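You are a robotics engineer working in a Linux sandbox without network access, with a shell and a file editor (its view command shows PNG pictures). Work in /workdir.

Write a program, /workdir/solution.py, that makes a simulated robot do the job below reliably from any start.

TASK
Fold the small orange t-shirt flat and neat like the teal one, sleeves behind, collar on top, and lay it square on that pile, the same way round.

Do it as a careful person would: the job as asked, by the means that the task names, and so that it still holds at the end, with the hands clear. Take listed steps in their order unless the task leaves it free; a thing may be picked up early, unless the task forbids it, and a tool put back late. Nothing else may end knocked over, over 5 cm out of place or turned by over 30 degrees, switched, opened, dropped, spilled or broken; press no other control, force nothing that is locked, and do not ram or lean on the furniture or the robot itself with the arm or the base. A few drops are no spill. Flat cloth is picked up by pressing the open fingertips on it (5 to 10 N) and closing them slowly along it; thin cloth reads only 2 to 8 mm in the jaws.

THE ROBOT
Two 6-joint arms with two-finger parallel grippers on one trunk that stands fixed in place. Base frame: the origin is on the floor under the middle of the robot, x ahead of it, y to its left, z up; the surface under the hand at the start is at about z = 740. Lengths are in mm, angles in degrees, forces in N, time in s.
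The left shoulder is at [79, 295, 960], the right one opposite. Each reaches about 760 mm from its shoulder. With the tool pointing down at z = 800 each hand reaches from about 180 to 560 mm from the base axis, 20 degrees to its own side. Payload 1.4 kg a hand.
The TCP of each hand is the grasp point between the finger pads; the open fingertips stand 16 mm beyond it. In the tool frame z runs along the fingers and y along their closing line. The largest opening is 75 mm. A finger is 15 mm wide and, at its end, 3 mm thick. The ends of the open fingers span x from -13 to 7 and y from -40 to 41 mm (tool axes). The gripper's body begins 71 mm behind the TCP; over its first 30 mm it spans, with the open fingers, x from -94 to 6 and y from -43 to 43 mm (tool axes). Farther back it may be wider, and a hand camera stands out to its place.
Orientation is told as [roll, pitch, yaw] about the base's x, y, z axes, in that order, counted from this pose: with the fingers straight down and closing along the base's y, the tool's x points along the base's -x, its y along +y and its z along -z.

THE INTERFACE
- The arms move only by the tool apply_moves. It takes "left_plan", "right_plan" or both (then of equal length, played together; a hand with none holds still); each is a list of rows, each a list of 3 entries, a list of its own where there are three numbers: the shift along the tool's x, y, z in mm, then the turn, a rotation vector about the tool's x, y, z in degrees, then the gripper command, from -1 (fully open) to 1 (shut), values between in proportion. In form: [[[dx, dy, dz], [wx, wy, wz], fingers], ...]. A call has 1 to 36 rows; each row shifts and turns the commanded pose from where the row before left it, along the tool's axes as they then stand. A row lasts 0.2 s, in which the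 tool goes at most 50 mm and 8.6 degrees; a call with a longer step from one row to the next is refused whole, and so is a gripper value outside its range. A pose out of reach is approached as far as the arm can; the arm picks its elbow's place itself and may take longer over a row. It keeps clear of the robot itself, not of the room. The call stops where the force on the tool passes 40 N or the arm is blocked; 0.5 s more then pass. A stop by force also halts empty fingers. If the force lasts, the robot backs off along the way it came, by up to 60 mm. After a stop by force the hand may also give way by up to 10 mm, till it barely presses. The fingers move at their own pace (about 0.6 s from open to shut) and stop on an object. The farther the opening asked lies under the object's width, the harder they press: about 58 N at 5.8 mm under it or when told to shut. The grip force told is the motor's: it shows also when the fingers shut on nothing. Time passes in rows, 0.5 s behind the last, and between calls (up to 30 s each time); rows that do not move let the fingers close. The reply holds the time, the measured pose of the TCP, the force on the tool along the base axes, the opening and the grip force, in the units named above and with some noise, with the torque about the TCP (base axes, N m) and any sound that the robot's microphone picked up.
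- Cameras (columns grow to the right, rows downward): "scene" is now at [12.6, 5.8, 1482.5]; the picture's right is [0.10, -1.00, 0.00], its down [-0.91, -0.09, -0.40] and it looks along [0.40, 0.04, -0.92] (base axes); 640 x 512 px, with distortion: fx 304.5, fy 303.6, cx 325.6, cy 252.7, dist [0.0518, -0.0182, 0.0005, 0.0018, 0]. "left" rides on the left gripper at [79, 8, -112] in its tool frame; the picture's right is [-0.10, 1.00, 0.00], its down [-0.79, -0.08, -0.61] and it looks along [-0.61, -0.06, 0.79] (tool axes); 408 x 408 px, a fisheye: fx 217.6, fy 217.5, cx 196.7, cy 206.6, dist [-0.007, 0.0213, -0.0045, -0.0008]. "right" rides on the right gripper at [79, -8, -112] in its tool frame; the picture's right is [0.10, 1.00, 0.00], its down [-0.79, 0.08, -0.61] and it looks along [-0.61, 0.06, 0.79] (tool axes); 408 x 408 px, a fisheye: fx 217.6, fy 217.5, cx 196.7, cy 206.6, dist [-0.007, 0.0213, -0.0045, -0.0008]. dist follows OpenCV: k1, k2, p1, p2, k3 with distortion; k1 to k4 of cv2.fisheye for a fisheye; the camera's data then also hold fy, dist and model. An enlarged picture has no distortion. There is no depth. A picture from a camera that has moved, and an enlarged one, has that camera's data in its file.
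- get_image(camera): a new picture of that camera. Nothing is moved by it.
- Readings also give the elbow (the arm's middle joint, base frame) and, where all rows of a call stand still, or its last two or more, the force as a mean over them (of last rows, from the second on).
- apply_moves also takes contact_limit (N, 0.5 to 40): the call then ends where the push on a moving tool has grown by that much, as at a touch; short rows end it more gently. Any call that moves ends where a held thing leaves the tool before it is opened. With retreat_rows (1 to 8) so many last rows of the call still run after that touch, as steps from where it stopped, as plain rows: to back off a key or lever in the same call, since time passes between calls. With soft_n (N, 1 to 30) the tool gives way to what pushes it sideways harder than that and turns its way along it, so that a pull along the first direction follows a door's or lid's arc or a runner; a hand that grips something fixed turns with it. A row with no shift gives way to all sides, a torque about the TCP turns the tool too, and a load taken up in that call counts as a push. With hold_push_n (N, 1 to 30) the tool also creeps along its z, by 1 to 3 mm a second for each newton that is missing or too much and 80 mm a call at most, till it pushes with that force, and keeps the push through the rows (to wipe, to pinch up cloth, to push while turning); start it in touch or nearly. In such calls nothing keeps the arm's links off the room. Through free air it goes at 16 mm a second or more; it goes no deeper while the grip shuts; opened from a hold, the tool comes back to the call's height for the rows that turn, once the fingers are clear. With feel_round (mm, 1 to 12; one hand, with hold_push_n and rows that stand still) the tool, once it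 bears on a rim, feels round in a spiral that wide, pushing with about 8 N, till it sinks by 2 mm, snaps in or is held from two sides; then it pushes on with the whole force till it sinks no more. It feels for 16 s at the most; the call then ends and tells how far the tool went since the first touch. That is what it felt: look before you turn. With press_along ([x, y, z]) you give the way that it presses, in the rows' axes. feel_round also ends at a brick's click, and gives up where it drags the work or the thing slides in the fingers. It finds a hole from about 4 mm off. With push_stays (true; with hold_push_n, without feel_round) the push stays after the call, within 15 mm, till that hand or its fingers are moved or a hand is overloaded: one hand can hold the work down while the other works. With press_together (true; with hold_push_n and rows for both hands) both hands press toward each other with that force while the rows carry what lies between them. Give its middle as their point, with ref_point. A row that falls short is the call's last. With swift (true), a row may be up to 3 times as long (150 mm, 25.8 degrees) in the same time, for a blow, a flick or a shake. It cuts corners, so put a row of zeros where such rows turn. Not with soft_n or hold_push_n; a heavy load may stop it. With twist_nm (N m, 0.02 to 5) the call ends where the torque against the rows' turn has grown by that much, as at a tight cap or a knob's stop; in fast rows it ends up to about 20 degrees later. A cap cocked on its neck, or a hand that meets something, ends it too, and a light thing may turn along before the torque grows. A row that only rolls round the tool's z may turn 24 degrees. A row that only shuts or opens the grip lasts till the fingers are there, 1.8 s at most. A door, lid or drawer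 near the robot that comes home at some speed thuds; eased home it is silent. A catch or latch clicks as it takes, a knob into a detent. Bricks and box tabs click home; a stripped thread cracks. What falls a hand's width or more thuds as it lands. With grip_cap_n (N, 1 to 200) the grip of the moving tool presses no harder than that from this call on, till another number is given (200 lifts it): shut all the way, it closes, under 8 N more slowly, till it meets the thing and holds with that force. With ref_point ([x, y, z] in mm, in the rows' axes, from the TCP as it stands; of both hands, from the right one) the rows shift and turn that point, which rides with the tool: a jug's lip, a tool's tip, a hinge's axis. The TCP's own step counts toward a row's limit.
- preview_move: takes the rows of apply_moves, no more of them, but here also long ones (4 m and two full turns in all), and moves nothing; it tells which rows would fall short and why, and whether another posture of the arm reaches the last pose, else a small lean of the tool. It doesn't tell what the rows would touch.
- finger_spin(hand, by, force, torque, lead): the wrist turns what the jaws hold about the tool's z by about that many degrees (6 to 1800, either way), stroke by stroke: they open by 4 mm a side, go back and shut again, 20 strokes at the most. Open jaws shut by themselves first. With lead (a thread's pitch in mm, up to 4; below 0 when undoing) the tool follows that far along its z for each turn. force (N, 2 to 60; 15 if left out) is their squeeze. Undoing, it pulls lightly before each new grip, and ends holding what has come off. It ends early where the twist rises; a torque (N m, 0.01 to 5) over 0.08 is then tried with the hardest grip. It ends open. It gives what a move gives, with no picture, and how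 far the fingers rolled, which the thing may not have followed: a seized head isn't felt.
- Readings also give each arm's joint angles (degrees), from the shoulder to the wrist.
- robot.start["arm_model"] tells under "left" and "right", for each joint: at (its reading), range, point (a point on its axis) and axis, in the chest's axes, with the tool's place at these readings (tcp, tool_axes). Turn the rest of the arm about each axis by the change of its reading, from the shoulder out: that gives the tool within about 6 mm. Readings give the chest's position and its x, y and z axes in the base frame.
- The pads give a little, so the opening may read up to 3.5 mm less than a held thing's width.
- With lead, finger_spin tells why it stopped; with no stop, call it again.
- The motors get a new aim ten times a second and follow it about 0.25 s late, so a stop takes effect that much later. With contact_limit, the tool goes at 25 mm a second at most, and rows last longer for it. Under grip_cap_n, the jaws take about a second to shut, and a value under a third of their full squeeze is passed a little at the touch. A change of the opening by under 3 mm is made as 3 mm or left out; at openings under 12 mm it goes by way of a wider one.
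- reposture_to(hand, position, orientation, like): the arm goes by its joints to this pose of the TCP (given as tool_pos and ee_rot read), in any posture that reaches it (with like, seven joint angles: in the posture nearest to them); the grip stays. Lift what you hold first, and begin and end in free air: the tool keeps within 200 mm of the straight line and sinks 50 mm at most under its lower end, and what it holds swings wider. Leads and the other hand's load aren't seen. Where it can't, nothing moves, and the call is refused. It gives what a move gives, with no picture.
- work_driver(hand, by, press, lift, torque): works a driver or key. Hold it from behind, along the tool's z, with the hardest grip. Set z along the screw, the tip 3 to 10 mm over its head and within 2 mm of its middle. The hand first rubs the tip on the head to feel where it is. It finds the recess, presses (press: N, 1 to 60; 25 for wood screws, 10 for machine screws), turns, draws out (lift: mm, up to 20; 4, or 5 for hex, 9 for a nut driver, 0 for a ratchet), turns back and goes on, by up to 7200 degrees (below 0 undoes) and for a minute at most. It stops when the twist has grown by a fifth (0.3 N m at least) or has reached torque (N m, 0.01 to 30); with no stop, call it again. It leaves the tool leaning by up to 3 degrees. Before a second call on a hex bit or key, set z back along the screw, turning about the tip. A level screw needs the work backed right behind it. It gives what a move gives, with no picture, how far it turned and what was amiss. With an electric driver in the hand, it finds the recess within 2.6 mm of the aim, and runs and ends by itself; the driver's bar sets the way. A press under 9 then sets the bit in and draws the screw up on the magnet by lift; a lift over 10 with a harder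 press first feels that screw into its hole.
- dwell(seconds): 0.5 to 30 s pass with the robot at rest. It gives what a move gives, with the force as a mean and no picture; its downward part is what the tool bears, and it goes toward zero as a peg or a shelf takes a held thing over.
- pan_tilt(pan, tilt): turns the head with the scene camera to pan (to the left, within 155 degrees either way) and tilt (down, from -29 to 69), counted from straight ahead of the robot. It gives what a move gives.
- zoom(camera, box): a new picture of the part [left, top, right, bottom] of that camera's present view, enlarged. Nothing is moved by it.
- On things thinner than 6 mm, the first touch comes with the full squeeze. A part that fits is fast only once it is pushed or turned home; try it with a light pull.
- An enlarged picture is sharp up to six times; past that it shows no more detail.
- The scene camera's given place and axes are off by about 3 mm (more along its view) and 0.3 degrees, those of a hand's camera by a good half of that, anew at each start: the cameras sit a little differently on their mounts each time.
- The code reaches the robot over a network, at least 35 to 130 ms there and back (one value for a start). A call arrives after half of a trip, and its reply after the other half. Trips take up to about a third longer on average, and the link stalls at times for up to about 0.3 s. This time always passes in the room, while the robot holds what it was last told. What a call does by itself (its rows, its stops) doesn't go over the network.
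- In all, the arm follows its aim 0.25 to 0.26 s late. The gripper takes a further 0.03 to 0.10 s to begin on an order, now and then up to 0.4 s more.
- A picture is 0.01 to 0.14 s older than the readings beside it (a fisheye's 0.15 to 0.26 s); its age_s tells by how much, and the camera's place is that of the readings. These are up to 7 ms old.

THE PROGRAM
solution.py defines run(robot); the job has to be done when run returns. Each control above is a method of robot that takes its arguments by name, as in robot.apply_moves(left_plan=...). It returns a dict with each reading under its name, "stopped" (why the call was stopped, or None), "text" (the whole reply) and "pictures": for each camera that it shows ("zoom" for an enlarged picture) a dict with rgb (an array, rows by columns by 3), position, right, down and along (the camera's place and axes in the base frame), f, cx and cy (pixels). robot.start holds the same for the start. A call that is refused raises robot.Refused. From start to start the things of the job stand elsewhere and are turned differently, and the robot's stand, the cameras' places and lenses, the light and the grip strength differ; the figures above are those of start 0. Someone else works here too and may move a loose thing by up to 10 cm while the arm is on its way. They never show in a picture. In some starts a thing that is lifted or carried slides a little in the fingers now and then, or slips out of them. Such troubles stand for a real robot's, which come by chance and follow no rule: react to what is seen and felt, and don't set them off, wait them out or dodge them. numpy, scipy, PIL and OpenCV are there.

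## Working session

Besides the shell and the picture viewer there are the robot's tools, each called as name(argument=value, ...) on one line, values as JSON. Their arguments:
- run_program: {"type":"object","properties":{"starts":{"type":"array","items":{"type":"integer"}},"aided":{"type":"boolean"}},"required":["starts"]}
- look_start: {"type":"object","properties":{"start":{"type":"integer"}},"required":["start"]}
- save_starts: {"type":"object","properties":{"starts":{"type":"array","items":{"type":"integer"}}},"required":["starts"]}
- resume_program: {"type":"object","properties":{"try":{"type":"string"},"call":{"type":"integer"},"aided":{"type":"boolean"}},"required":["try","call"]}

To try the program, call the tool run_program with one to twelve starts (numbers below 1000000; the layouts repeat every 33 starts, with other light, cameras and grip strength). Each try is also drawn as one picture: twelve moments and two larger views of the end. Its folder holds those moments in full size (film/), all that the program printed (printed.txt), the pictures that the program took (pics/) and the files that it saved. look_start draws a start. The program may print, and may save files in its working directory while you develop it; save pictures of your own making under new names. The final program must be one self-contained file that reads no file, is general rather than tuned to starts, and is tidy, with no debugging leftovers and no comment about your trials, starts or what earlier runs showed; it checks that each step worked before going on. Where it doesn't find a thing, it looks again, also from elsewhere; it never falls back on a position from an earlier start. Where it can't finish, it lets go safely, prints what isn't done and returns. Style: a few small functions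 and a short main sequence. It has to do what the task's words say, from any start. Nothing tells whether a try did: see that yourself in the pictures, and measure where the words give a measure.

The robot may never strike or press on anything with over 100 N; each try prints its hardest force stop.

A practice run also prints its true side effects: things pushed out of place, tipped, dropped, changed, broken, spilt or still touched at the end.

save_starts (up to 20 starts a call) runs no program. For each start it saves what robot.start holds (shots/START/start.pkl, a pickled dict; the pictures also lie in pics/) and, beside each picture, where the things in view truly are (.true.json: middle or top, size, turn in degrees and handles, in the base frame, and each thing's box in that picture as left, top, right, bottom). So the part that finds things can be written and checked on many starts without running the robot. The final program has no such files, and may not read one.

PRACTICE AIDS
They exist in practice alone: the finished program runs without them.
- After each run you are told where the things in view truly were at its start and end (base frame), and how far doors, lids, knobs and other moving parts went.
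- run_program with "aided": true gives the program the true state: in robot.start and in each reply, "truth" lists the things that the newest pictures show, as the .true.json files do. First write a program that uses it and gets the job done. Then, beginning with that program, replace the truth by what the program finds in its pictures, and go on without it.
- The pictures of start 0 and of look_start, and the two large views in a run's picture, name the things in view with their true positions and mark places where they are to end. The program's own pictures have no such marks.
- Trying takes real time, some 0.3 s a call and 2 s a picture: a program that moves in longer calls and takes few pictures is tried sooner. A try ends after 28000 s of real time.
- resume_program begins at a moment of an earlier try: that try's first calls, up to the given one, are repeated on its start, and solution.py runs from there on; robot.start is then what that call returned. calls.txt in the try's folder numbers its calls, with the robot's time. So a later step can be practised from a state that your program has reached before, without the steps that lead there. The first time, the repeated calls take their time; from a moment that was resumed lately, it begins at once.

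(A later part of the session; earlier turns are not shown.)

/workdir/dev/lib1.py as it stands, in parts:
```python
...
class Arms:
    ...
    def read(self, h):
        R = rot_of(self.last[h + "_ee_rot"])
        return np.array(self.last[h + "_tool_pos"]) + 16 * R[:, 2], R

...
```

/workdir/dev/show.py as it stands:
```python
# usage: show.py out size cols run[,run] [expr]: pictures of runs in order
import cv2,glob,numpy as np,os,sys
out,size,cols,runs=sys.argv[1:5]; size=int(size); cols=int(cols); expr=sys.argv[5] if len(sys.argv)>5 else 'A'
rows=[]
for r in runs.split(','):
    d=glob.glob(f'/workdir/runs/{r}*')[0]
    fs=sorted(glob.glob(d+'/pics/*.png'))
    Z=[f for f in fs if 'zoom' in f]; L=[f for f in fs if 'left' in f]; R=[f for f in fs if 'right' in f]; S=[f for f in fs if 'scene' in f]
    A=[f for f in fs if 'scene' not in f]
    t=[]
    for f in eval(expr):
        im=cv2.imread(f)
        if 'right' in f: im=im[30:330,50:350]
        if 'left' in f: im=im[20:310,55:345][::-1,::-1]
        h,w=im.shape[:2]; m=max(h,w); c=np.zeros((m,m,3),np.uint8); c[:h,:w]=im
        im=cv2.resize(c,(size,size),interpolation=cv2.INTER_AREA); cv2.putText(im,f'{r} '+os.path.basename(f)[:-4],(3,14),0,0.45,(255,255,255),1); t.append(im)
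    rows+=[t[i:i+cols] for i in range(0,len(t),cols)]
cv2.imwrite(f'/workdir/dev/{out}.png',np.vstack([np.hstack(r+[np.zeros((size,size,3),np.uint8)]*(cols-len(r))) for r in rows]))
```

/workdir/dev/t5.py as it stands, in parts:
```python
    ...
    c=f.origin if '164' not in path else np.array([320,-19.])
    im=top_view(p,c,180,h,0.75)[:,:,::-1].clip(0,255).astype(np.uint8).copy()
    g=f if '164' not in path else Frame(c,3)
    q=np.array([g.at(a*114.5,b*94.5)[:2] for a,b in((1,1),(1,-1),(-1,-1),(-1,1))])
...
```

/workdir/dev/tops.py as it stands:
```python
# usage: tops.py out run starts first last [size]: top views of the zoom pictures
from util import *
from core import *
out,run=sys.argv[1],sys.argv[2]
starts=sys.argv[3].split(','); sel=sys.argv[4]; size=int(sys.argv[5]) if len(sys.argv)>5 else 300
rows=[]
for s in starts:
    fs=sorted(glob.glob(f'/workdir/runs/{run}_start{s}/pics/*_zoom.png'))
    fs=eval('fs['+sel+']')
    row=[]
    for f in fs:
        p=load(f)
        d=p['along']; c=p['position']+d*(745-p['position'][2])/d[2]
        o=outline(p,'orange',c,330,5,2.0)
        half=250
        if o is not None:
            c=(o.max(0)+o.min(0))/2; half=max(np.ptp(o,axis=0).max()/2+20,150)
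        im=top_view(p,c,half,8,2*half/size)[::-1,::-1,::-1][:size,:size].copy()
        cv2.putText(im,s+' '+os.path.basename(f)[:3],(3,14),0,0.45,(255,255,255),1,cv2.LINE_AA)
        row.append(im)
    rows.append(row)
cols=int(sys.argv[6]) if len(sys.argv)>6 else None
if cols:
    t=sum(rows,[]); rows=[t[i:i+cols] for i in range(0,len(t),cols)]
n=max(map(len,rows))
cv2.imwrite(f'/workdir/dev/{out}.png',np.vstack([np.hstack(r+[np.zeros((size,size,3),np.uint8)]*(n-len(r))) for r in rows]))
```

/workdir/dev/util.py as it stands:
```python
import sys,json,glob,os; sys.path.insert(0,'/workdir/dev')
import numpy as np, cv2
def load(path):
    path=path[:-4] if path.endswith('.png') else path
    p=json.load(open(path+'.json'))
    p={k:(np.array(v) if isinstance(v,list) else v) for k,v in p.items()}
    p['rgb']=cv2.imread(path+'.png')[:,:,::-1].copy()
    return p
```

run_program(starts=[0,2,5,6,11,14,15,18,19,24,25,26], aided=true)

```text
start 0: the program ran to its end; ended at 161 s after 117 calls; force stops 0; side effects: none; picture: runs/031_start0/film.png
truly, at the start (base frame, mm): small orange t-shirt middle [445.0, 68.0, 742.0], its own corners (two of the hem, then the upper outer ends) [[697.0, 201.0, 742.0], [652.0, -129.0, 742.0], [297.0, -167.0, 743.0], [366.0, 333.0, 743.0]], the middle of its top edge [244.0, 95.0, 742.0], 100% lying open; folded teal t-shirt middle [449.0, -390.0, 771.0], turned 114.0 degrees; folded yellow t-shirt middle [436.0, -386.0, 750.0], turned 112.0 degrees
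truly, at the end (base frame, mm): small orange t-shirt middle [475.0, -10.0, 747.0], its own corners (two of the hem, then the upper outer ends) [[252.0, -52.0, 755.0], [252.0, 16.0, 763.0], [574.0, -43.0, 760.0], [580.0, 39.0, 763.0]], the middle of its top edge [673.0, -2.0, 742.0], 52% lying open; folded teal t-shirt middle [449.0, -390.0, 771.0], turned 114.0 degrees; folded yellow t-shirt middle [436.0, -386.0, 750.0], turned 112.0 degrees

start 2: the program ran to its end; ended at 164 s after 118 calls; force stops 0; side effects: none; picture: runs/031_start2/film.png
truly, at the start (base frame, mm): small orange t-shirt middle [428.0, 81.0, 742.0], its own corners (two of the hem, then the upper outer ends) [[642.0, 269.0, 742.0], [675.0, -62.0, 742.0], [338.0, -181.0, 743.0], [289.0, 321.0, 743.0]], the middle of its top edge [226.0, 62.0, 742.0], 100% lying open; folded teal t-shirt middle [430.0, -476.0, 771.0], turned 121.0 degrees; folded yellow t-shirt middle [418.0, -471.0, 750.0], turned 119.0 degrees
truly, at the end (base frame, mm): small orange t-shirt middle [464.0, 4.0, 747.0], its own corners (two of the hem, then the upper outer ends) [[244.0, -38.0, 757.0], [242.0, 44.0, 754.0], [560.0, -36.0, 758.0], [576.0, 47.0, 763.0]], the middle of its top edge [658.0, 33.0, 742.0], 51% lying open; folded teal t-shirt middle [430.0, -476.0, 771.0], turned 121.0 degrees; folded yellow t-shirt middle [418.0, -471.0, 750.0], turned 119.0 degrees

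start 5: the program ran to its end; ended at 150 s after 118 calls; force stops 0; side effects: none; picture: runs/031_start5/film.png
truly, at the start (base frame, mm): small orange t-shirt middle [420.0, -47.0, 742.0], its own corners (two of the hem, then the upper outer ends) [[676.0, 78.0, 742.0], [620.0, -250.0, 742.0], [265.0, -277.0, 743.0], [349.0, 221.0, 743.0]], the middle of its top edge [220.0, -13.0, 742.0], 100% lying open; folded teal t-shirt middle [420.0, -565.0, 771.0], turned 110.0 degrees; folded yellow t-shirt middle [407.0, -564.0, 750.0], turned 107.0 degrees
truly, at the end (base frame, mm): small orange t-shirt middle [450.0, 13.0, 747.0], its own corners (two of the hem, then the upper outer ends) [[231.0, -8.0, 758.0], [225.0, 62.0, 754.0], [539.0, -12.0, 761.0], [571.0, 53.0, 761.0]], the middle of its top edge [647.0, 22.0, 742.0], 52% lying open; folded teal t-shirt middle [420.0, -565.0, 771.0], turned 110.0 degrees; folded yellow t-shirt middle [407.0, -564.0, 750.0], turned 107.0 degrees

start 6: the program ran to its end; ended at 161 s after 120 calls; force stops 0; side effects: none; picture: runs/031_start6/film.png
truly, at the start (base frame, mm): small orange t-shirt middle [498.0, 158.0, 742.0], its own corners (two of the hem, then the upper outer ends) [[737.0, 314.0, 742.0], [722.0, -18.0, 742.0], [372.0, -89.0, 743.0], [394.0, 415.0, 743.0]], the middle of its top edge [295.0, 167.0, 742.0], 100% lying open; folded teal t-shirt middle [442.0, -287.0, 771.0], turned 61.0 degrees; folded yellow t-shirt middle [438.0, -280.0, 750.0], turned 58.0 degrees
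truly, at the end (base frame, mm): small orange t-shirt middle [445.0, 67.0, 746.0], its own corners (two of the hem, then the upper outer ends) [[220.0, 33.0, 758.0], [222.0, 101.0, 769.0], [546.0, -1.0, 754.0], [556.0, 118.0, 763.0]], the middle of its top edge [647.0, 74.0, 742.0], 51% lying open

start 11: the program ran to its end; ended at 143 s after 111 calls; force stops 0; side effects: none; picture: runs/031_start11/film.png
truly, at the start (base frame, mm): small orange t-shirt middle [427.0, -14.0, 742.0], its own corners (two of the hem, then the upper outer ends) [[623.0, 193.0, 742.0], [686.0, -134.0, 742.0], [362.0, -284.0, 743.0], [267.0, 212.0, 743.0]], the middle of its top edge [228.0, -53.0, 742.0], 100% lying open; folded teal t-shirt middle [333.0, -455.0, 771.0], turned 109.0 degrees; folded yellow t-shirt middle [320.0, -454.0, 750.0], turned 107.0 degrees
truly, at the end (base frame, mm): small orange t-shirt middle [470.0, -5.0, 746.0], its own corners (two of the hem, then the upper outer ends) [[248.0, -51.0, 766.0], [244.0, 28.0, 766.0], [570.0, -61.0, 755.0], [579.0, 47.0, 764.0]], the middle of its top edge [669.0, 8.0, 742.0], 52% lying open; folded teal t-shirt middle [333.0, -455.0, 771.0], turned 109.0 degrees; folded yellow t-shirt middle [320.0, -454.0, 750.0], turned 107.0 degrees

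start 14: the program ran to its end; ended at 213 s after 159 calls; force stops 0; side effects: none; picture: runs/031_start14/film.png
truly, at the start (base frame, mm): small orange t-shirt middle [447.0, -19.0, 742.0], its own corners (two of the hem, then the upper outer ends) [[712.0, 86.0, 742.0], [631.0, -237.0, 742.0], [274.0, -235.0, 743.0], [398.0, 254.0, 743.0]], the middle of its top edge [250.0, 31.0, 742.0], 100% lying open; folded teal t-shirt middle [444.0, -491.0, 771.0], turned 67.0 degrees; folded yellow t-shirt middle [439.0, -484.0, 750.0], turned 65.0 degrees
truly, at the end (base frame, mm): small orange t-shirt middle [476.0, -462.0, 791.0], its own corners (two of the hem, then the upper outer ends) [[413.0, -345.0, 761.0], [488.0, -317.0, 759.0], [431.0, -544.0, 798.0], [460.0, -483.0, 799.0]], the middle of its top edge [374.0, -465.0, 783.0], 31% lying open; folded teal t-shirt middle [444.0, -491.0, 771.0], turned 67.0 degrees; folded yellow t-shirt middle [439.0, -484.0, 750.0], turned 65.0 degrees

start 15: the program ran to its end; ended at 215 s after 156 calls; force stops 0; side effects: none; picture: runs/031_start15/film.png
truly, at the start (base frame, mm): small orange t-shirt middle [520.0, 131.0, 742.0], its own corners (two of the hem, then the upper outer ends) [[713.0, 341.0, 742.0], [781.0, 15.0, 742.0], [459.0, -140.0, 743.0], [356.0, 355.0, 743.0]], the middle of its top edge [321.0, 90.0, 742.0], 100% lying open; folded teal t-shirt middle [552.0, -340.0, 771.0], turned 101.0 degrees; folded yellow t-shirt middle [539.0, -341.0, 750.0], turned 99.0 degrees
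truly, at the end (base frame, mm): small orange t-shirt middle [564.0, -365.0, 793.0], its own corners (two of the hem, then the upper outer ends) [[488.0, -425.0, 799.0], [459.0, -370.0, 792.0], [579.0, -376.0, 787.0], [620.0, -426.0, 787.0]], the middle of its top edge [453.0, -393.0, 788.0], 27% lying open

start 18: the program ran to its end; ended at 159 s after 123 calls; force stops 0; side effects: none; picture: runs/031_start18/film.png
truly, at the start (base frame, mm): small orange t-shirt middle [445.0, 132.0, 742.0], its own corners (two of the hem, then the upper outer ends) [[654.0, 326.0, 742.0], [695.0, -5.0, 742.0], [362.0, -133.0, 743.0], [300.0, 368.0, 743.0]], the middle of its top edge [244.0, 107.0, 742.0], 100% lying open; folded teal t-shirt middle [355.0, -295.0, 771.0], turned 78.0 degrees; folded yellow t-shirt middle [347.0, -282.0, 750.0], turned 76.0 degrees
truly, at the end (base frame, mm): small orange t-shirt middle [451.0, 55.0, 747.0], its own corners (two of the hem, then the upper outer ends) [[226.0, -13.0, 765.0], [231.0, 77.0, 767.0], [558.0, 7.0, 745.0], [545.0, 64.0, 754.0]], the middle of its top edge [648.0, 73.0, 742.0], 52% lying open; folded teal t-shirt middle [355.0, -295.0, 771.0], turned 78.0 degrees

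start 19: the program ran to its end; ended at 147 s after 112 calls; force stops 0; side effects: none; picture: runs/031_start19/film.png
truly, at the start (base frame, mm): small orange t-shirt middle [440.0, 53.0, 742.0], its own corners (two of the hem, then the upper outer ends) [[666.0, 226.0, 742.0], [677.0, -107.0, 742.0], [333.0, -203.0, 743.0], [317.0, 301.0, 743.0]], the middle of its top edge [237.0, 46.0, 742.0], 100% lying open; folded teal t-shirt middle [355.0, -374.0, 771.0], turned 115.0 degrees; folded yellow t-shirt middle [343.0, -369.0, 750.0], turned 113.0 degrees
truly, at the end (base frame, mm): small orange t-shirt middle [464.0, -7.0, 746.0], its own corners (two of the hem, then the upper outer ends) [[237.0, -38.0, 758.0], [240.0, 16.0, 765.0], [568.0, -76.0, 750.0], [568.0, 45.0, 761.0]], the middle of its top edge [665.0, -4.0, 742.0], 52% lying open; folded teal t-shirt middle [355.0, -374.0, 771.0], turned 115.0 degrees; folded yellow t-shirt middle [343.0, -369.0, 750.0], turned 113.0 degrees

start 24: the program ran to its end; ended at 151 s after 120 calls; force stops 0; side effects: none; picture: runs/031_start24/film.png
truly, at the start (base frame, mm): small orange t-shirt middle [487.0, -34.0, 742.0], its own corners (two of the hem, then the upper outer ends) [[698.0, 158.0, 742.0], [736.0, -173.0, 742.0], [401.0, -298.0, 743.0], [344.0, 204.0, 743.0]], the middle of its top edge [285.0, -57.0, 742.0], 100% lying open
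truly, at the end (base frame, mm): small orange t-shirt middle [451.0, 3.0, 747.0], its own corners (two of the hem, then the upper outer ends) [[232.0, -36.0, 771.0], [225.0, 32.0, 759.0], [541.0, -43.0, 760.0], [551.0, 11.0, 752.0]], the middle of its top edge [649.0, 8.0, 742.0], 51% lying open; folded teal t-shirt middle [428.0, -560.0, 771.0], turned 85.0 degrees; folded yellow t-shirt middle [418.0, -547.0, 750.0], turned 83.0 degrees

start 25: the program ran to its end; ended at 210 s after 169 calls; force stops 0; side effects: none; picture: runs/031_start25/film.png
truly, at the start (base frame, mm): small orange t-shirt middle [511.0, -51.0, 742.0], its own corners (two of the hem, then the upper outer ends) [[764.0, 81.0, 742.0], [717.0, -249.0, 742.0], [362.0, -285.0, 743.0], [433.0, 215.0, 743.0]], the middle of its top edge [310.0, -23.0, 742.0], 100% lying open; folded teal t-shirt middle [558.0, -482.0, 771.0], turned 110.0 degrees; folded yellow t-shirt middle [545.0, -480.0, 750.0], turned 107.0 degrees
truly, at the end (base frame, mm): small orange t-shirt middle [575.0, -480.0, 795.0], its own corners (two of the hem, then the upper outer ends) [[484.0, -564.0, 793.0], [436.0, -500.0, 798.0], [600.0, -493.0, 796.0], [585.0, -486.0, 786.0]], the middle of its top edge [561.0, -509.0, 800.0], 29% lying open

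start 26: the program ran to its end; ended at 157 s after 118 calls; force stops 0; side effects: none; picture: runs/031_start26/film.png
truly, at the start (base frame, mm): small orange t-shirt middle [469.0, 27.0, 742.0], its own corners (two of the hem, then the upper outer ends) [[693.0, 203.0, 742.0], [708.0, -129.0, 742.0], [366.0, -231.0, 743.0], [343.0, 273.0, 743.0]], the middle of its top edge [266.0, 17.0, 742.0], 100% lying open
truly, at the end (base frame, mm): small orange t-shirt middle [460.0, -2.0, 748.0], its own corners (two of the hem, then the upper outer ends) [[239.0, -16.0, 768.0], [240.0, 33.0, 759.0], [556.0, -33.0, 763.0], [566.0, 11.0, 760.0]], the middle of its top edge [655.0, -24.0, 742.0], 50% lying open; folded teal t-shirt middle [454.0, -433.0, 771.0], turned 92.0 degrees; folded yellow t-shirt middle [443.0, -426.0, 750.0], turned 89.0 degrees
```

```bash
cd /workdir/dev; for s in 0 2 5 6 11 14 15 18 19 24 25 26; do echo "== $s"; awk '/^radial/{p=1} p' ../runs/031_start$s/log.txt | cut -c1-200; grep -E "stopped|!!" ../runs/031_start$s/log.txt | cut -c1-160; done
```

```text
== 0
radial frame [225.  -9.] 1.1 v+ [89. 89.] v- [-90. -88.] ext [  4. -90.] [442.  90.]
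pressed {'left': [-11.0, 11.0], 'right': [4.0, -9.0]} t=138/1171 | l [639  69 746] e[ 8 -2 21] F[-2  1  4] w30.0 | r [643 -72 756] e[ 8  4 21] F[-1 -1  3] w30.0
pressed {'left': [0.0, 6.0], 'right': [0.0, -5.0]} t=142/1231 | l [626  76 746] e[ 6 -6 20] F[-2  1  4] w30.0 | r [647 -81 757] e[ 8  4 22] F[1 0 2] w30.0
pressed {'left': [17.0, -3.0], 'right': [3.0, -4.0]} t=147/1277 | l [627  84 745] e[ 7 -4 20] F[-4  2  3] w30.0 | r [647 -83 756] e[ 8  8 21] F[0 1 4] w30.0
lifted t=154/1331 | l [613  86 745] e[ -7  -1 -13] F[ 4 -1 -1] w0.0 | r [643 -83 759] e[4 8 1] F[ 5  2 -1] w2.2
  !! margin left [275. 144. 758.] 229.0 [ 15. 141.  24.   0. 118.]
== 2
radial frame [221.   6.] 0.7 v+ [89. 87.] v- [-90. -86.] ext [  2. -91.] [445.  90.]
pressed {'left': [-9.0, 6.0], 'right': [-10.0, -16.0]} t=142/1158 | l [637  84 753] e[10 -1 20] F[0 0 2] w30.0 | r [639 -64 747] e[ 6  2 19] F[-1  0  2] w30.0
pressed {'left': [-5.0, 5.0], 'right': [-1.0, -3.0]} t=146/1205 | l [629  87 752] e[10 -3 21] F[-1  1  4] w30.0 | r [630 -78 745] e[ 7  4 21] F[-5 -1  4] w30.0
pressed {'left': [-3.0, 3.0]} t=150/1241 | l [623  91 752] e[ 9 -4 20] F[-2  0  4] w30.0 | r [630 -78 746] e[ 8  4 21] F[-3  0  5] w30.0
lifted t=157/1288 | l [616  91 754] e[ 2 -4 -4] F[0 0 1] w2.6 | r [617 -81 744] e[ -6   1 -14] F[ 1  1 -2] w0.0
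== 5
radial frame [204.  19.] 0.9 v+ [90. 84.] v- [-89. -86.] ext [ -1. -90.] [447.  90.]
pressed {'left': [-5.0, 2.0], 'right': [-10.0, -22.0]} t=131/1033 | l [617  98 750] e[ 8 -1 20] F[-1  0  3] w30.0 | r [622 -47 744] e[ 9  3 20] F[-1 -1  2] w30.0
pressed {'left': [3.0, -1.0], 'right': [-3.0, -7.0]} t=136/1095 | l [612  99 749] e[ 8 -2 20] F[-4  1  3] w30.0 | r [611 -68 744] e[ 8  4 19] F[-2 -1  4] w30.0
pressed {'right': [0.0, -4.0]} t=140/1148 | l [612  99 749] e[ 8 -2 20] F[-1  1  3] w30.0 | r [609 -74 744] e[ 9  5 20] F[-2  0  3] w30.0
lifted t=143/1196 | l [599 101 748] e[ -5   0 -10] F[ 2  0 -2] w0.0 | r [596 -77 746] e[ -4   3 -12] F[ 0  1 -2] w0.0
== 6
radial frame [215.  70.] -0.0 v+ [88. 87.] v- [-89. -85.] ext [  3. -90.] [444.  89.]
pressed {'left': [-18.0, 14.0], 'right': [-28.0, -35.0]} t=143/1174 | l [626 141 758] e[ 8 -1 20] F[-2  0  1] w30.0 | r [629   0 757] e[ 1  9 19] F[0 0 1] w30.0
pressed {'left': [-2.0, 6.0], 'right': [-26.0, -22.0]} t=146/1203 | l [607 151 757] e[ 7 -5 19] F[ 2 -1  1] w30.0 | r [603 -36 757] e[ 4  8 19] F[ 0 -1  1] w30.0
pressed {'left': [1.0, 0.0], 'right': [27.0, 35.0]} t=151/1231 | l [605 158 758] e[ 6 -5 20] F[-1  1  1] w30.0 | r [575 -58 742] e[ 1  8 14] F[0 1 1] w30.0
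lifted t=154/1248 | l [594 160 753] e[-4 -3 -5] F[ 2  0 -2] w0.0 | r [570 -60 756] e[-3  6 -2] F[ 3  1 -2] w0.0
  stopped: None ['right hand out of reach, approached as far as the arm can: row 2 (row 2: the arm would meet the other arm; short by 13.0 mm and 0.0 degrees)']
  stopped: None ['right hand out of reach, approached as far as the arm can: row 1 (row 1: the arm would meet the other arm; short by 15.0 mm and 0.0 degrees)']
== 11
radial frame [225. -10.] 2.6 v+ [89. 89.] v- [-90. -87.] ext [  3. -90.] [441.  91.]
pressed {'left': [-12.0, 13.0], 'right': [-2.0, -6.0]} t=124/960 | l [643  77 748] e[ 6 -4 21] F[2 0 2] w32.9 | r [649 -65 752] e[ 6  4 21] F[-3 -1  3] w32.9
pressed {'left': [-3.0, 7.0], 'right': [5.0, -6.0]} t=128/1015 | l [630  90 748] e[ 5 -5 19] F[-1  1  3] w32.9 | r [645 -71 752] e[ 4  4 21] F[-3 -1  3] w32.9
pressed {'left': [5.0, -5.0], 'right': [-7.0, -2.0]} t=133/1072 | l [627  97 748] e[ 5 -4 20] F[-3  0  2] w32.9 | r [651 -78 753] e[ 5  3 21] F[-1 -1  2] w32.9
lifted t=136/1121 | l [617 101 750] e[-5  0 -8] F[ 1  0 -1] w0.0 | r [644 -77 755] e[-2  4 -3] F[2 1 0] w1.9
  !! margin left [273. 146. 758.] 226.0 [ 15. 142.  23.   0. 119.]
  stopped: None ['left hand out of reach, approached as far as the arm can: row 4 (row 4: joint 6 at its end (1 is at the shoulder); short by 6.0 mm and 0.0 deg
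== 14
radial frame [229.   3.] 0.1 v+ [87. 85.] v- [-86. -87.] ext [  1. -87.] [448.  88.]
pressed {'left': [-6.0, 6.0], 'right': [-14.0, -8.0]} t=133/1023 | l [651  70 750] e[ 6 -3 21] F[-4  2  4] w32.9 | r [652 -66 754] e[12  6 21] F[-1 -1  5] w32.9
pressed {'left': [-1.0, 5.0], 'right': [-9.0, -8.0]} t=136/1073 | l [644  74 751] e[ 5 -5 20] F[-1  0  3] w32.9 | r [633 -75 753] e[ 6  6 20] F[-6 -1  5] w32.9
pressed {'left': [4.0, -3.0], 'right': [-6.0, -5.0]} t=140/1122 | l [642  80 750] e[ 4 -4 19] F[-3  1  4] w32.9 | r [626 -81 753] e[ 8  7 20] F[-3 -2  4] w32.9
lifted t=144/1178 | l [634  80 751] e[-3 -4 -7] F[-2  0  1] w1.8 | r [622 -82 755] e[ 5  7 -3] F[1 0 0] w2.1
over t=149/1235 | l [279  69 769] e[-1 -1  5] F[0 0 1] w1.8 | r [282 -70 767] e[ 1 -1  3] F[1 1 0] w1.8
pile [ 444. -492.  740.] -22.1 [223. 188.]
packet [344. -11. 740.] -1.6 92 [221. 190.]
runway [560.   0. 740.] -6
packet [563.   1. 740.] -3.9 90 [230. 188.]
down 2 t=183/1358 | l [568  40 753] e[ 2 -1 11] F[-3  2  2] w0.0 | r [557 -92 765] e[ 3 -1 14] F[-3 -1  2] w54.9
under t=188/1394 | l [568  40 753] e[ 2 -1 11] F[-2  1  2] w0.0 | r [556 -45 779] e[ 0 -1  7] F[-5 -1  1] w54.9
shut t=191/1419 | l [568  40 753] e[ 2 -1 11] F[-3  0  3] w0.0 | r [558 -45 779] e[ 1 -1  6] F[-2 -1 -1] w5.6
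  !! margin right [ 551. -196.  830.] 517.0 [78. 14. 85. 26. -7.]
  stopped: None ["right hand out of reach, approached as far as the arm can: row 10 (row 10: the arm can't take that pose from this posture; short by 16.0 mm and 3.0 degrees)"]
tow t=199/1481 | r [ 543 -176  819] e[0 0 0] F[ 0  0 -1] w5.2
top t=204/1521 | r [ 446 -507  878] e[2 1 3] F[ 4 -3  0] w5.2
end t=206/1546 | r [ 430 -555  816] e[ 4  0 14] F[0 1 1] w5.2
free t=209/1563 | r [ 423 -570  836] e[ 3 -2  4] F[ 2 -3  2] w59.8
final [14. 13.] -59.2 105 [-121. -103.] [121. 226.]
  !! margin right [ 551. -196.  830.] 517.0 [78. 14. 85. 26. -7.]
  stopped: None ["right hand out of reach, approached as far as the arm can: row 10 (row 10: the arm can't take that pose from this posture; short by 16.0 mm an
== 15
radial frame [205.   5.] -1.1 v+ [88. 87.] v- [-90. -84.] ext [  2. -90.] [446.  89.]
pressed {'left': [-1.0, 7.0], 'right': [-6.0, -8.0]} t=135/1050 | l [627  66 754] e[ 7 -5 21] F[0 1 2] w32.9 | r [627 -77 743] e[10  3 21] F[-3 -1  4] w32.9
pressed {'left': [1.0, 9.0], 'right': [3.0, -6.0]} t=139/1111 | l [626  68 754] e[  7 -10  21] F[0 0 4] w32.9 | r [620 -84 743] e[ 9  4 21] F[0 0 2] w32.9
pressed {'left': [0.0, 1.0], 'right': [-6.0, -2.0]} t=143/1171 | l [624  80 753] e[ 5 -6 21] F[-4  0  3] w32.9 | r [623 -91 743] e[ 8  3 20] F[-3 -1  3] w32.9
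lifted t=147/1218 | l [619  79 755] e[-1 -7 -3] F[ 4 -2  0] w2.0 | r [610 -93 748] e[ -4   1 -10] F[ 4  2 -1] w1.6
over t=151/1280 | l [263  74 770] e[3 0 6] F[1 0 1] w2.0 | r [260 -69 770] e[3 2 6] F[0 0 1] w1.6
pile [ 544. -338.  740.] 11.8 [219. 190.]
packet [324.   6. 740.] -1.5 93 [230. 190.]
runway [470.  30. 740.] 12
packet [467.  27. 740.] 11.7 93 [230. 192.]
down -2 t=186/1414 | l [461  64 752] e[ 2 -2 10] F[0 0 2] w0.0 | r [488 -69 761] e[ 4 -2 10] F[-2  0  2] w55.1
under t=191/1452 | l [461  63 751] e[ 2 -3  9] F[-1  1  1] w0.0 | r [474 -24 767] e[ 0 -3 -8] F[2 0 0] w55.3
shut t=194/1481 | l [461  64 751] e[ 2 -2  9] F[0 0 3] w0.0 | r [473 -23 768] e[-1 -2 -7] F[0 0 1] w6.7
  !! margin right [ 520. -197.  830.] 511.0 [67. 31. 82. -1. -0.]
tow t=202/1553 | r [ 520 -197  825] e[ 0  0 -5] F[4 1 0] w6.5
  !! margin right [ 535. -264.  850.] 511.0 [ 68.  30.  83. -29.  -2.]
top t=206/1592 | r [ 549 -350  865] e[ -3   5 -10] F[3 0 0] w6.5
end t=208/1620 | r [ 564 -409  807] e[ 2 -5  5] F[-1  0  2] w6.5
free t=210/1672 | r [ 568 -424  819] e[1 4 2] F[-3  0 -1] w45.4
final [ -8. -24.] 3.0 97 [-132. -123.] [103.  83.]
  !! margin right [ 520. -197.  830.] 511.0 [67. 31. 82. -1. -0.]
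  !! margin right [ 535. -264.  850.] 511.0 [ 68.  30.  83. -29.  -2.]
== 18
radial frame [212.  52.] 1.6 v+ [92. 87.] v- [-92. -87.] ext [  1. -96.] [446.  91.]
pressed {'left': [-18.0, 9.0], 'right': [-15.0, -21.0]} t=140/1078 | l [628 138 745] e[ 7 -2 20] F[-1  1  2] w33.0 | r [630 -13 750] e[ 4  4 17] F[2 0 0] w33.0
pressed {'left': [7.0, 3.0], 'right': [4.0, -7.0]} t=144/1132 | l [609 144 745] e[ 6 -5 18] F[-3  0  3] w33.0 | r [613 -33 747] e[ 1  4 15] F[-1  0  2] w33.0
pressed {'left': [22.0, -1.0], 'right': [-8.0, -4.0]} t=149/1187 | l [616 146 745] e[ 7 -6 20] F[1 0 3] w33.0 | r [619 -41 748] e[ 4  4 18] F[-2  0  1] w33.0
lifted t=152/1225 | l [602 149 747] e[ -7  -3 -11] F[1 0 0] w1.8 | r [608 -44 748] e[ -7   0 -10] F[ 1  1 -1] w0.0
  stopped: None ['right hand out of reach, approached as far as the arm can: row 1 (row 1: the arm would meet the other arm; short by 19.0 mm and 0.0 degrees)']
== 19
radial frame [214.  -8.] -0.2 v+ [89. 87.] v- [-89. -86.] ext [  5. -89.] [444.  89.]
pressed {'left': [-1.0, 13.0], 'right': [-3.0, -12.0]} t=128/1007 | l [628  61 746] e[ 7 -1 21] F[-3  2  4] w28.0 | r [630 -82 745] e[ 8  4 21] F[-2 -1  4] w28.0
pressed {'left': [3.0, 8.0], 'right': [0.0, -6.0]} t=133/1062 | l [627  70 747] e[ 7 -5 21] F[-1  0  3] w28.0 | r [626 -92 745] e[ 6  6 20] F[-4 -1  5] w28.0
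pressed {'left': [8.0, -8.0], 'right': [1.0, 0.0]} t=137/1119 | l [626  82 743] e[ 3 -1 21] F[-7  2  4] w28.0 | r [627 -98 744] e[ 8  6 21] F[0 0 2] w28.0
lifted t=140/1155 | l [618  85 745] e[ -5   2 -13] F[ 2  0 -1] w0.0 | r [ 612 -103  745] e[ -7   1 -13] F[ 2  1 -1] w0.5
== 24
radial frame [224.  12.] 0.0 v+ [90. 88.] v- [-91. -88.] ext [  3. -91.] [447.  90.]
pressed {'left': [-17.0, 13.0], 'right': [-19.0, -21.0]} t=133/1057 | l [641  82 752] e[ 5 -2 20] F[-6  1  4] w28.0 | r [637 -61 753] e[ 7  1 21] F[-2 -1  2] w28.0
pressed {'left': [6.0, -8.0], 'right': [-10.0, -15.0]} t=136/1107 | l [620  92 747] e[ 1 -5 20] F[-4  1  5] w27.8 | r [618 -80 752] e[ 7  3 20] F[-2 -1  3] w28.0
pressed {'left': [4.0, -7.0], 'right': [9.0, 12.0]} t=141/1163 | l [626  88 747] e[ 2 -1 21] F[-3  1  5] w27.8 | r [606 -98 747] e[ 4  0 20] F[-5 -2  6] w27.8
lifted t=144/1185 | l [626  88 750] e[ 2 -1 -8] F[ 5 -2 -1] w0.0 | r [601 -98 749] e[-1  0 -9] F[ 2  0 -1] w0.0
  !! margin left [267. 143. 758.] 222.0 [ 14. 143.  23.   0. 119.]
== 25
radial frame [231. -20.] 4.3 v+ [91. 94.] v- [-90. -94.] ext [  1. -95.] [439.  94.]
pressed {'left': [-17.0, 21.0], 'right': [3.0, -24.0]} t=131/1112 | l [640  87 743] e[10 -3 21] F[ 0 -1  3] w28.1 | r [649 -66 757] e[ 6  6 21] F[-4  0  4] w28.1
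pressed {'left': [18.0, -16.0], 'right': [1.0, -27.0]} t=136/1169 | l [617 109 737] e[ 4 -2 20] F[-2  1  4] w28.1 | r [650 -87 756] e[ 4  8 22] F[-4  0  3] w28.1
pressed {'left': [8.0, -28.0], 'right': [7.0, -23.0]} t=140/1225 | l [635  95 737] e[ 4 -1 21] F[-3  3  5] w28.1 | r [ 652 -116  755] e[ 5  7 21] F[-4  0  4] w28.1
lifted t=143/1260 | l [624  97 742] e[ -7   2 -16] F[ 5 -1 -2] w1.0 | r [ 650 -117  758] e[3 6 0] F[0 0 2] w3.4
over t=148/1311 | l [290  64 768] e[ 3 -1  4] F[ 0 -1  2] w1.0 | r [307 -89 768] e[7 5 4] F[ 1 -1  1] w3.1
pile [ 555. -479.  740.] 19.9 [219. 194.]
packet [352. -54. 740.] -16.7 96 [229. 198.]
runway [410. -60. 740.] 18
packet [401. -57. 740.] 15.1 97 [231. 199.]
down -5 t=181/1435 | l [392 -21 752] e[ 2 -3 10] F[-1  0  2] w0.0 | r [ 426 -155  758] e[ 2 -2  7] F[0 1 3] w55.4
under t=186/1473 | l [392 -21 752] e[ 1 -3 10] F[0 0 3] w0.0 | r [ 411 -112  764] e[-1 -4 -7] F[ 0 -1 -1] w55.4
shut t=189/1498 | l [392 -21 751] e[ 1 -3  9] F[0 0 2] w0.0 | r [ 411 -111  765] e[ 0 -3 -6] F[ 3 -1  0] w4.3
tow t=197/1562 | r [ 501 -307  831] e[3 4 1] F[-4  1  0] w4.3
top t=201/1597 | r [ 565 -492  871] e[-1  6 -4] F[3 0 0] w4.1
end t=203/1624 | r [ 587 -549  806] e[ 3 -4  4] F[2 0 2] w4.1
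free t=205/1677 | r [ 592 -568  822] e[0 0 5] F[-6  2  0] w45.1
final [-8. -5.] 7.1 111 [-132. -124.] [103. 112.]
== 26
radial frame [232.  13.] -0.5 v+ [87. 86.] v- [-85. -86.] ext [  2. -86.] [446.  87.]
pressed {'left': [-19.0, 20.0], 'right': [-21.0, -21.0]} t=139/1110 | l [647  77 752] e[ 7 -1 21] F[-4  0  4] w28.0 | r [648 -59 755] e[ 8  5 21] F[-4 -1  2] w28.0
pressed {'left': [6.0, -15.0], 'right': [-17.0, -19.0]} t=143/1165 | l [621  95 747] e[ 0 -3 20] F[-5  1  5] w28.0 | r [629 -78 754] e[10  7 20] F[0 1 3] w28.0
pressed {'left': [-6.0, -24.0], 'right': [-11.0, -15.0]} t=146/1207 | l [630  84 747] e[ 3  1 20] F[-5  3  4] w28.0 | r [613 -98 754] e[11  6 20] F[-1  0  3] w28.0
lifted t=149/1245 | l [627  84 749] e[-1  0 -9] F[ 0  0 -1] w0.0 | r [607 -99 756] e[ 5  5 -2] F[4 2 0] w2.5
  !! margin left [254. 152. 758.] 207.0 [ 11. 146.  22.   0. 118.]
```

```bash
cd /workdir/dev; python3 show.py a 300 6 031_start0,031_start2,031_start5,031_start11,031_start19,031_start24 "sorted(L[-3:]+R[-3:],key=lambda f:('right' in f,f))"; python3 tops.py b 031 14,15,25 "-9:" 300 7
```

```text
[ WARN:0@2.029] global loadsave.cpp:1063 imwrite_ Unsupported depth image for selected encoder is fallbacked to CV_8U.
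```

View /workdir/dev/a.png

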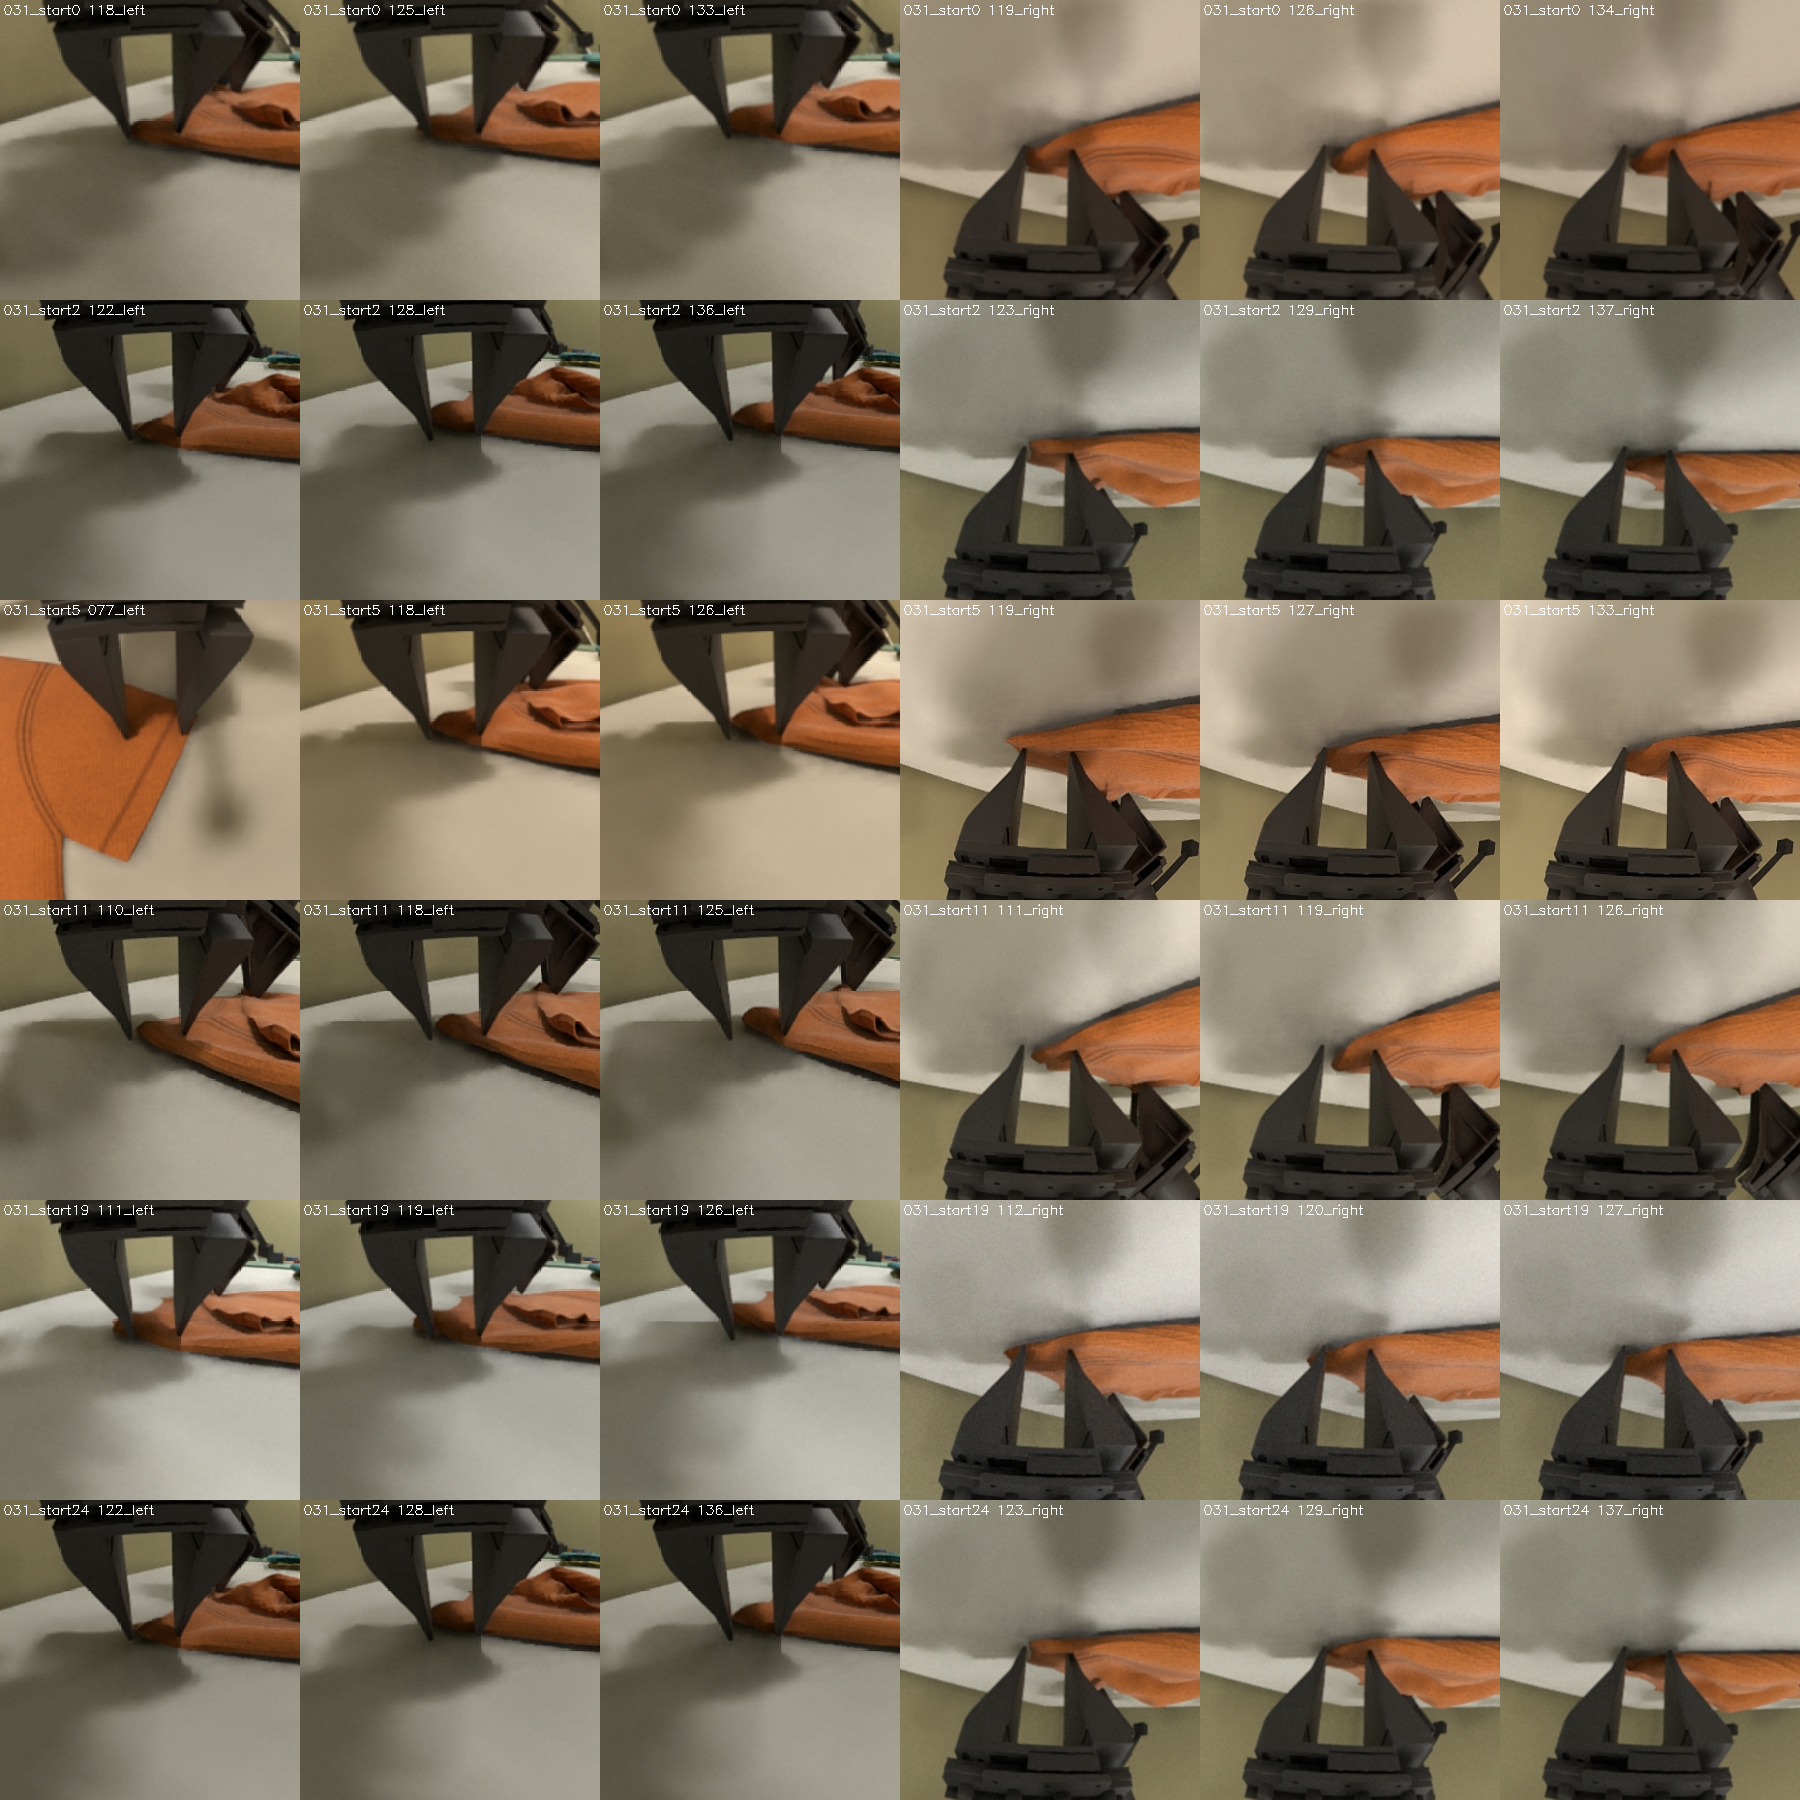

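View /workdir/dev/b.png

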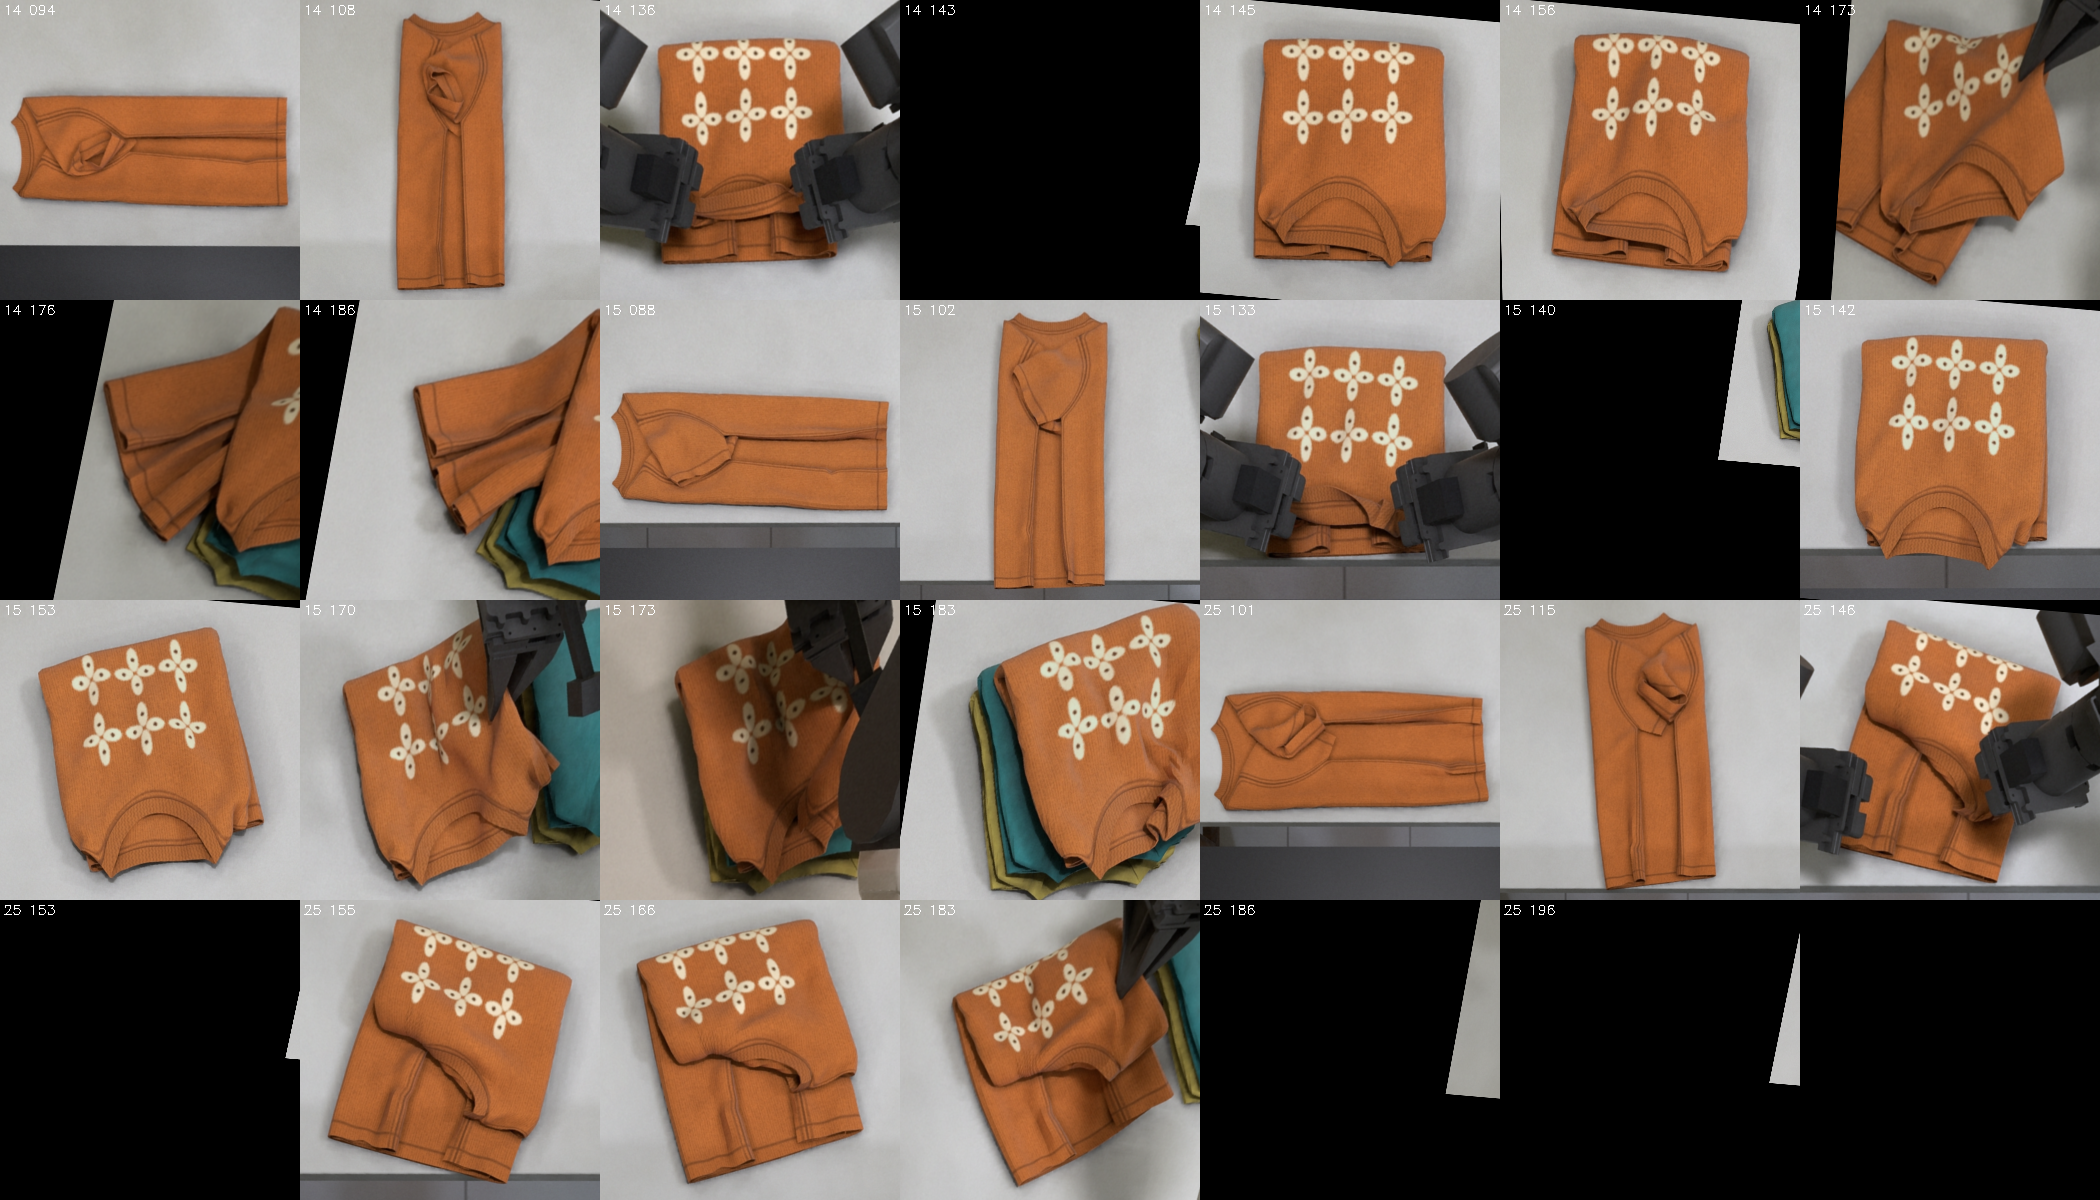

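```bash
cd /workdir/dev; sed -i "s#glob.glob(f'/workdir/runs/{r}\*')\[0\]#sorted(glob.glob(f'/workdir/runs/{r}*'))[0]#" show.py; python3 - <<'E'
s=open('tops.py').read()
s=s.replace("c=p['position']+d*(745-p['position'][2])/d[2]","d=d+p['right']*(p['rgb'].shape[1]/2-p['cx'])/p['f']+p['down']*(p['rgb'].shape[0]/2-p['cy'])/p['f']; c=p['position']+d*(745-p['position'][2])/d[2]").replace(".copy()\n",".clip(0,255).astype(np.uint8).copy()\n")
open('tops.py','w').write(s)
E
python3 tops.py b 031 0,2,5,6,11,14,15,18,19,24,25,26 "3:7:3" 340 6;  python3 show.py a 400 5 031_start14,031_start15,031_start25 "R[-5:]"
```

```text
(no output)
```

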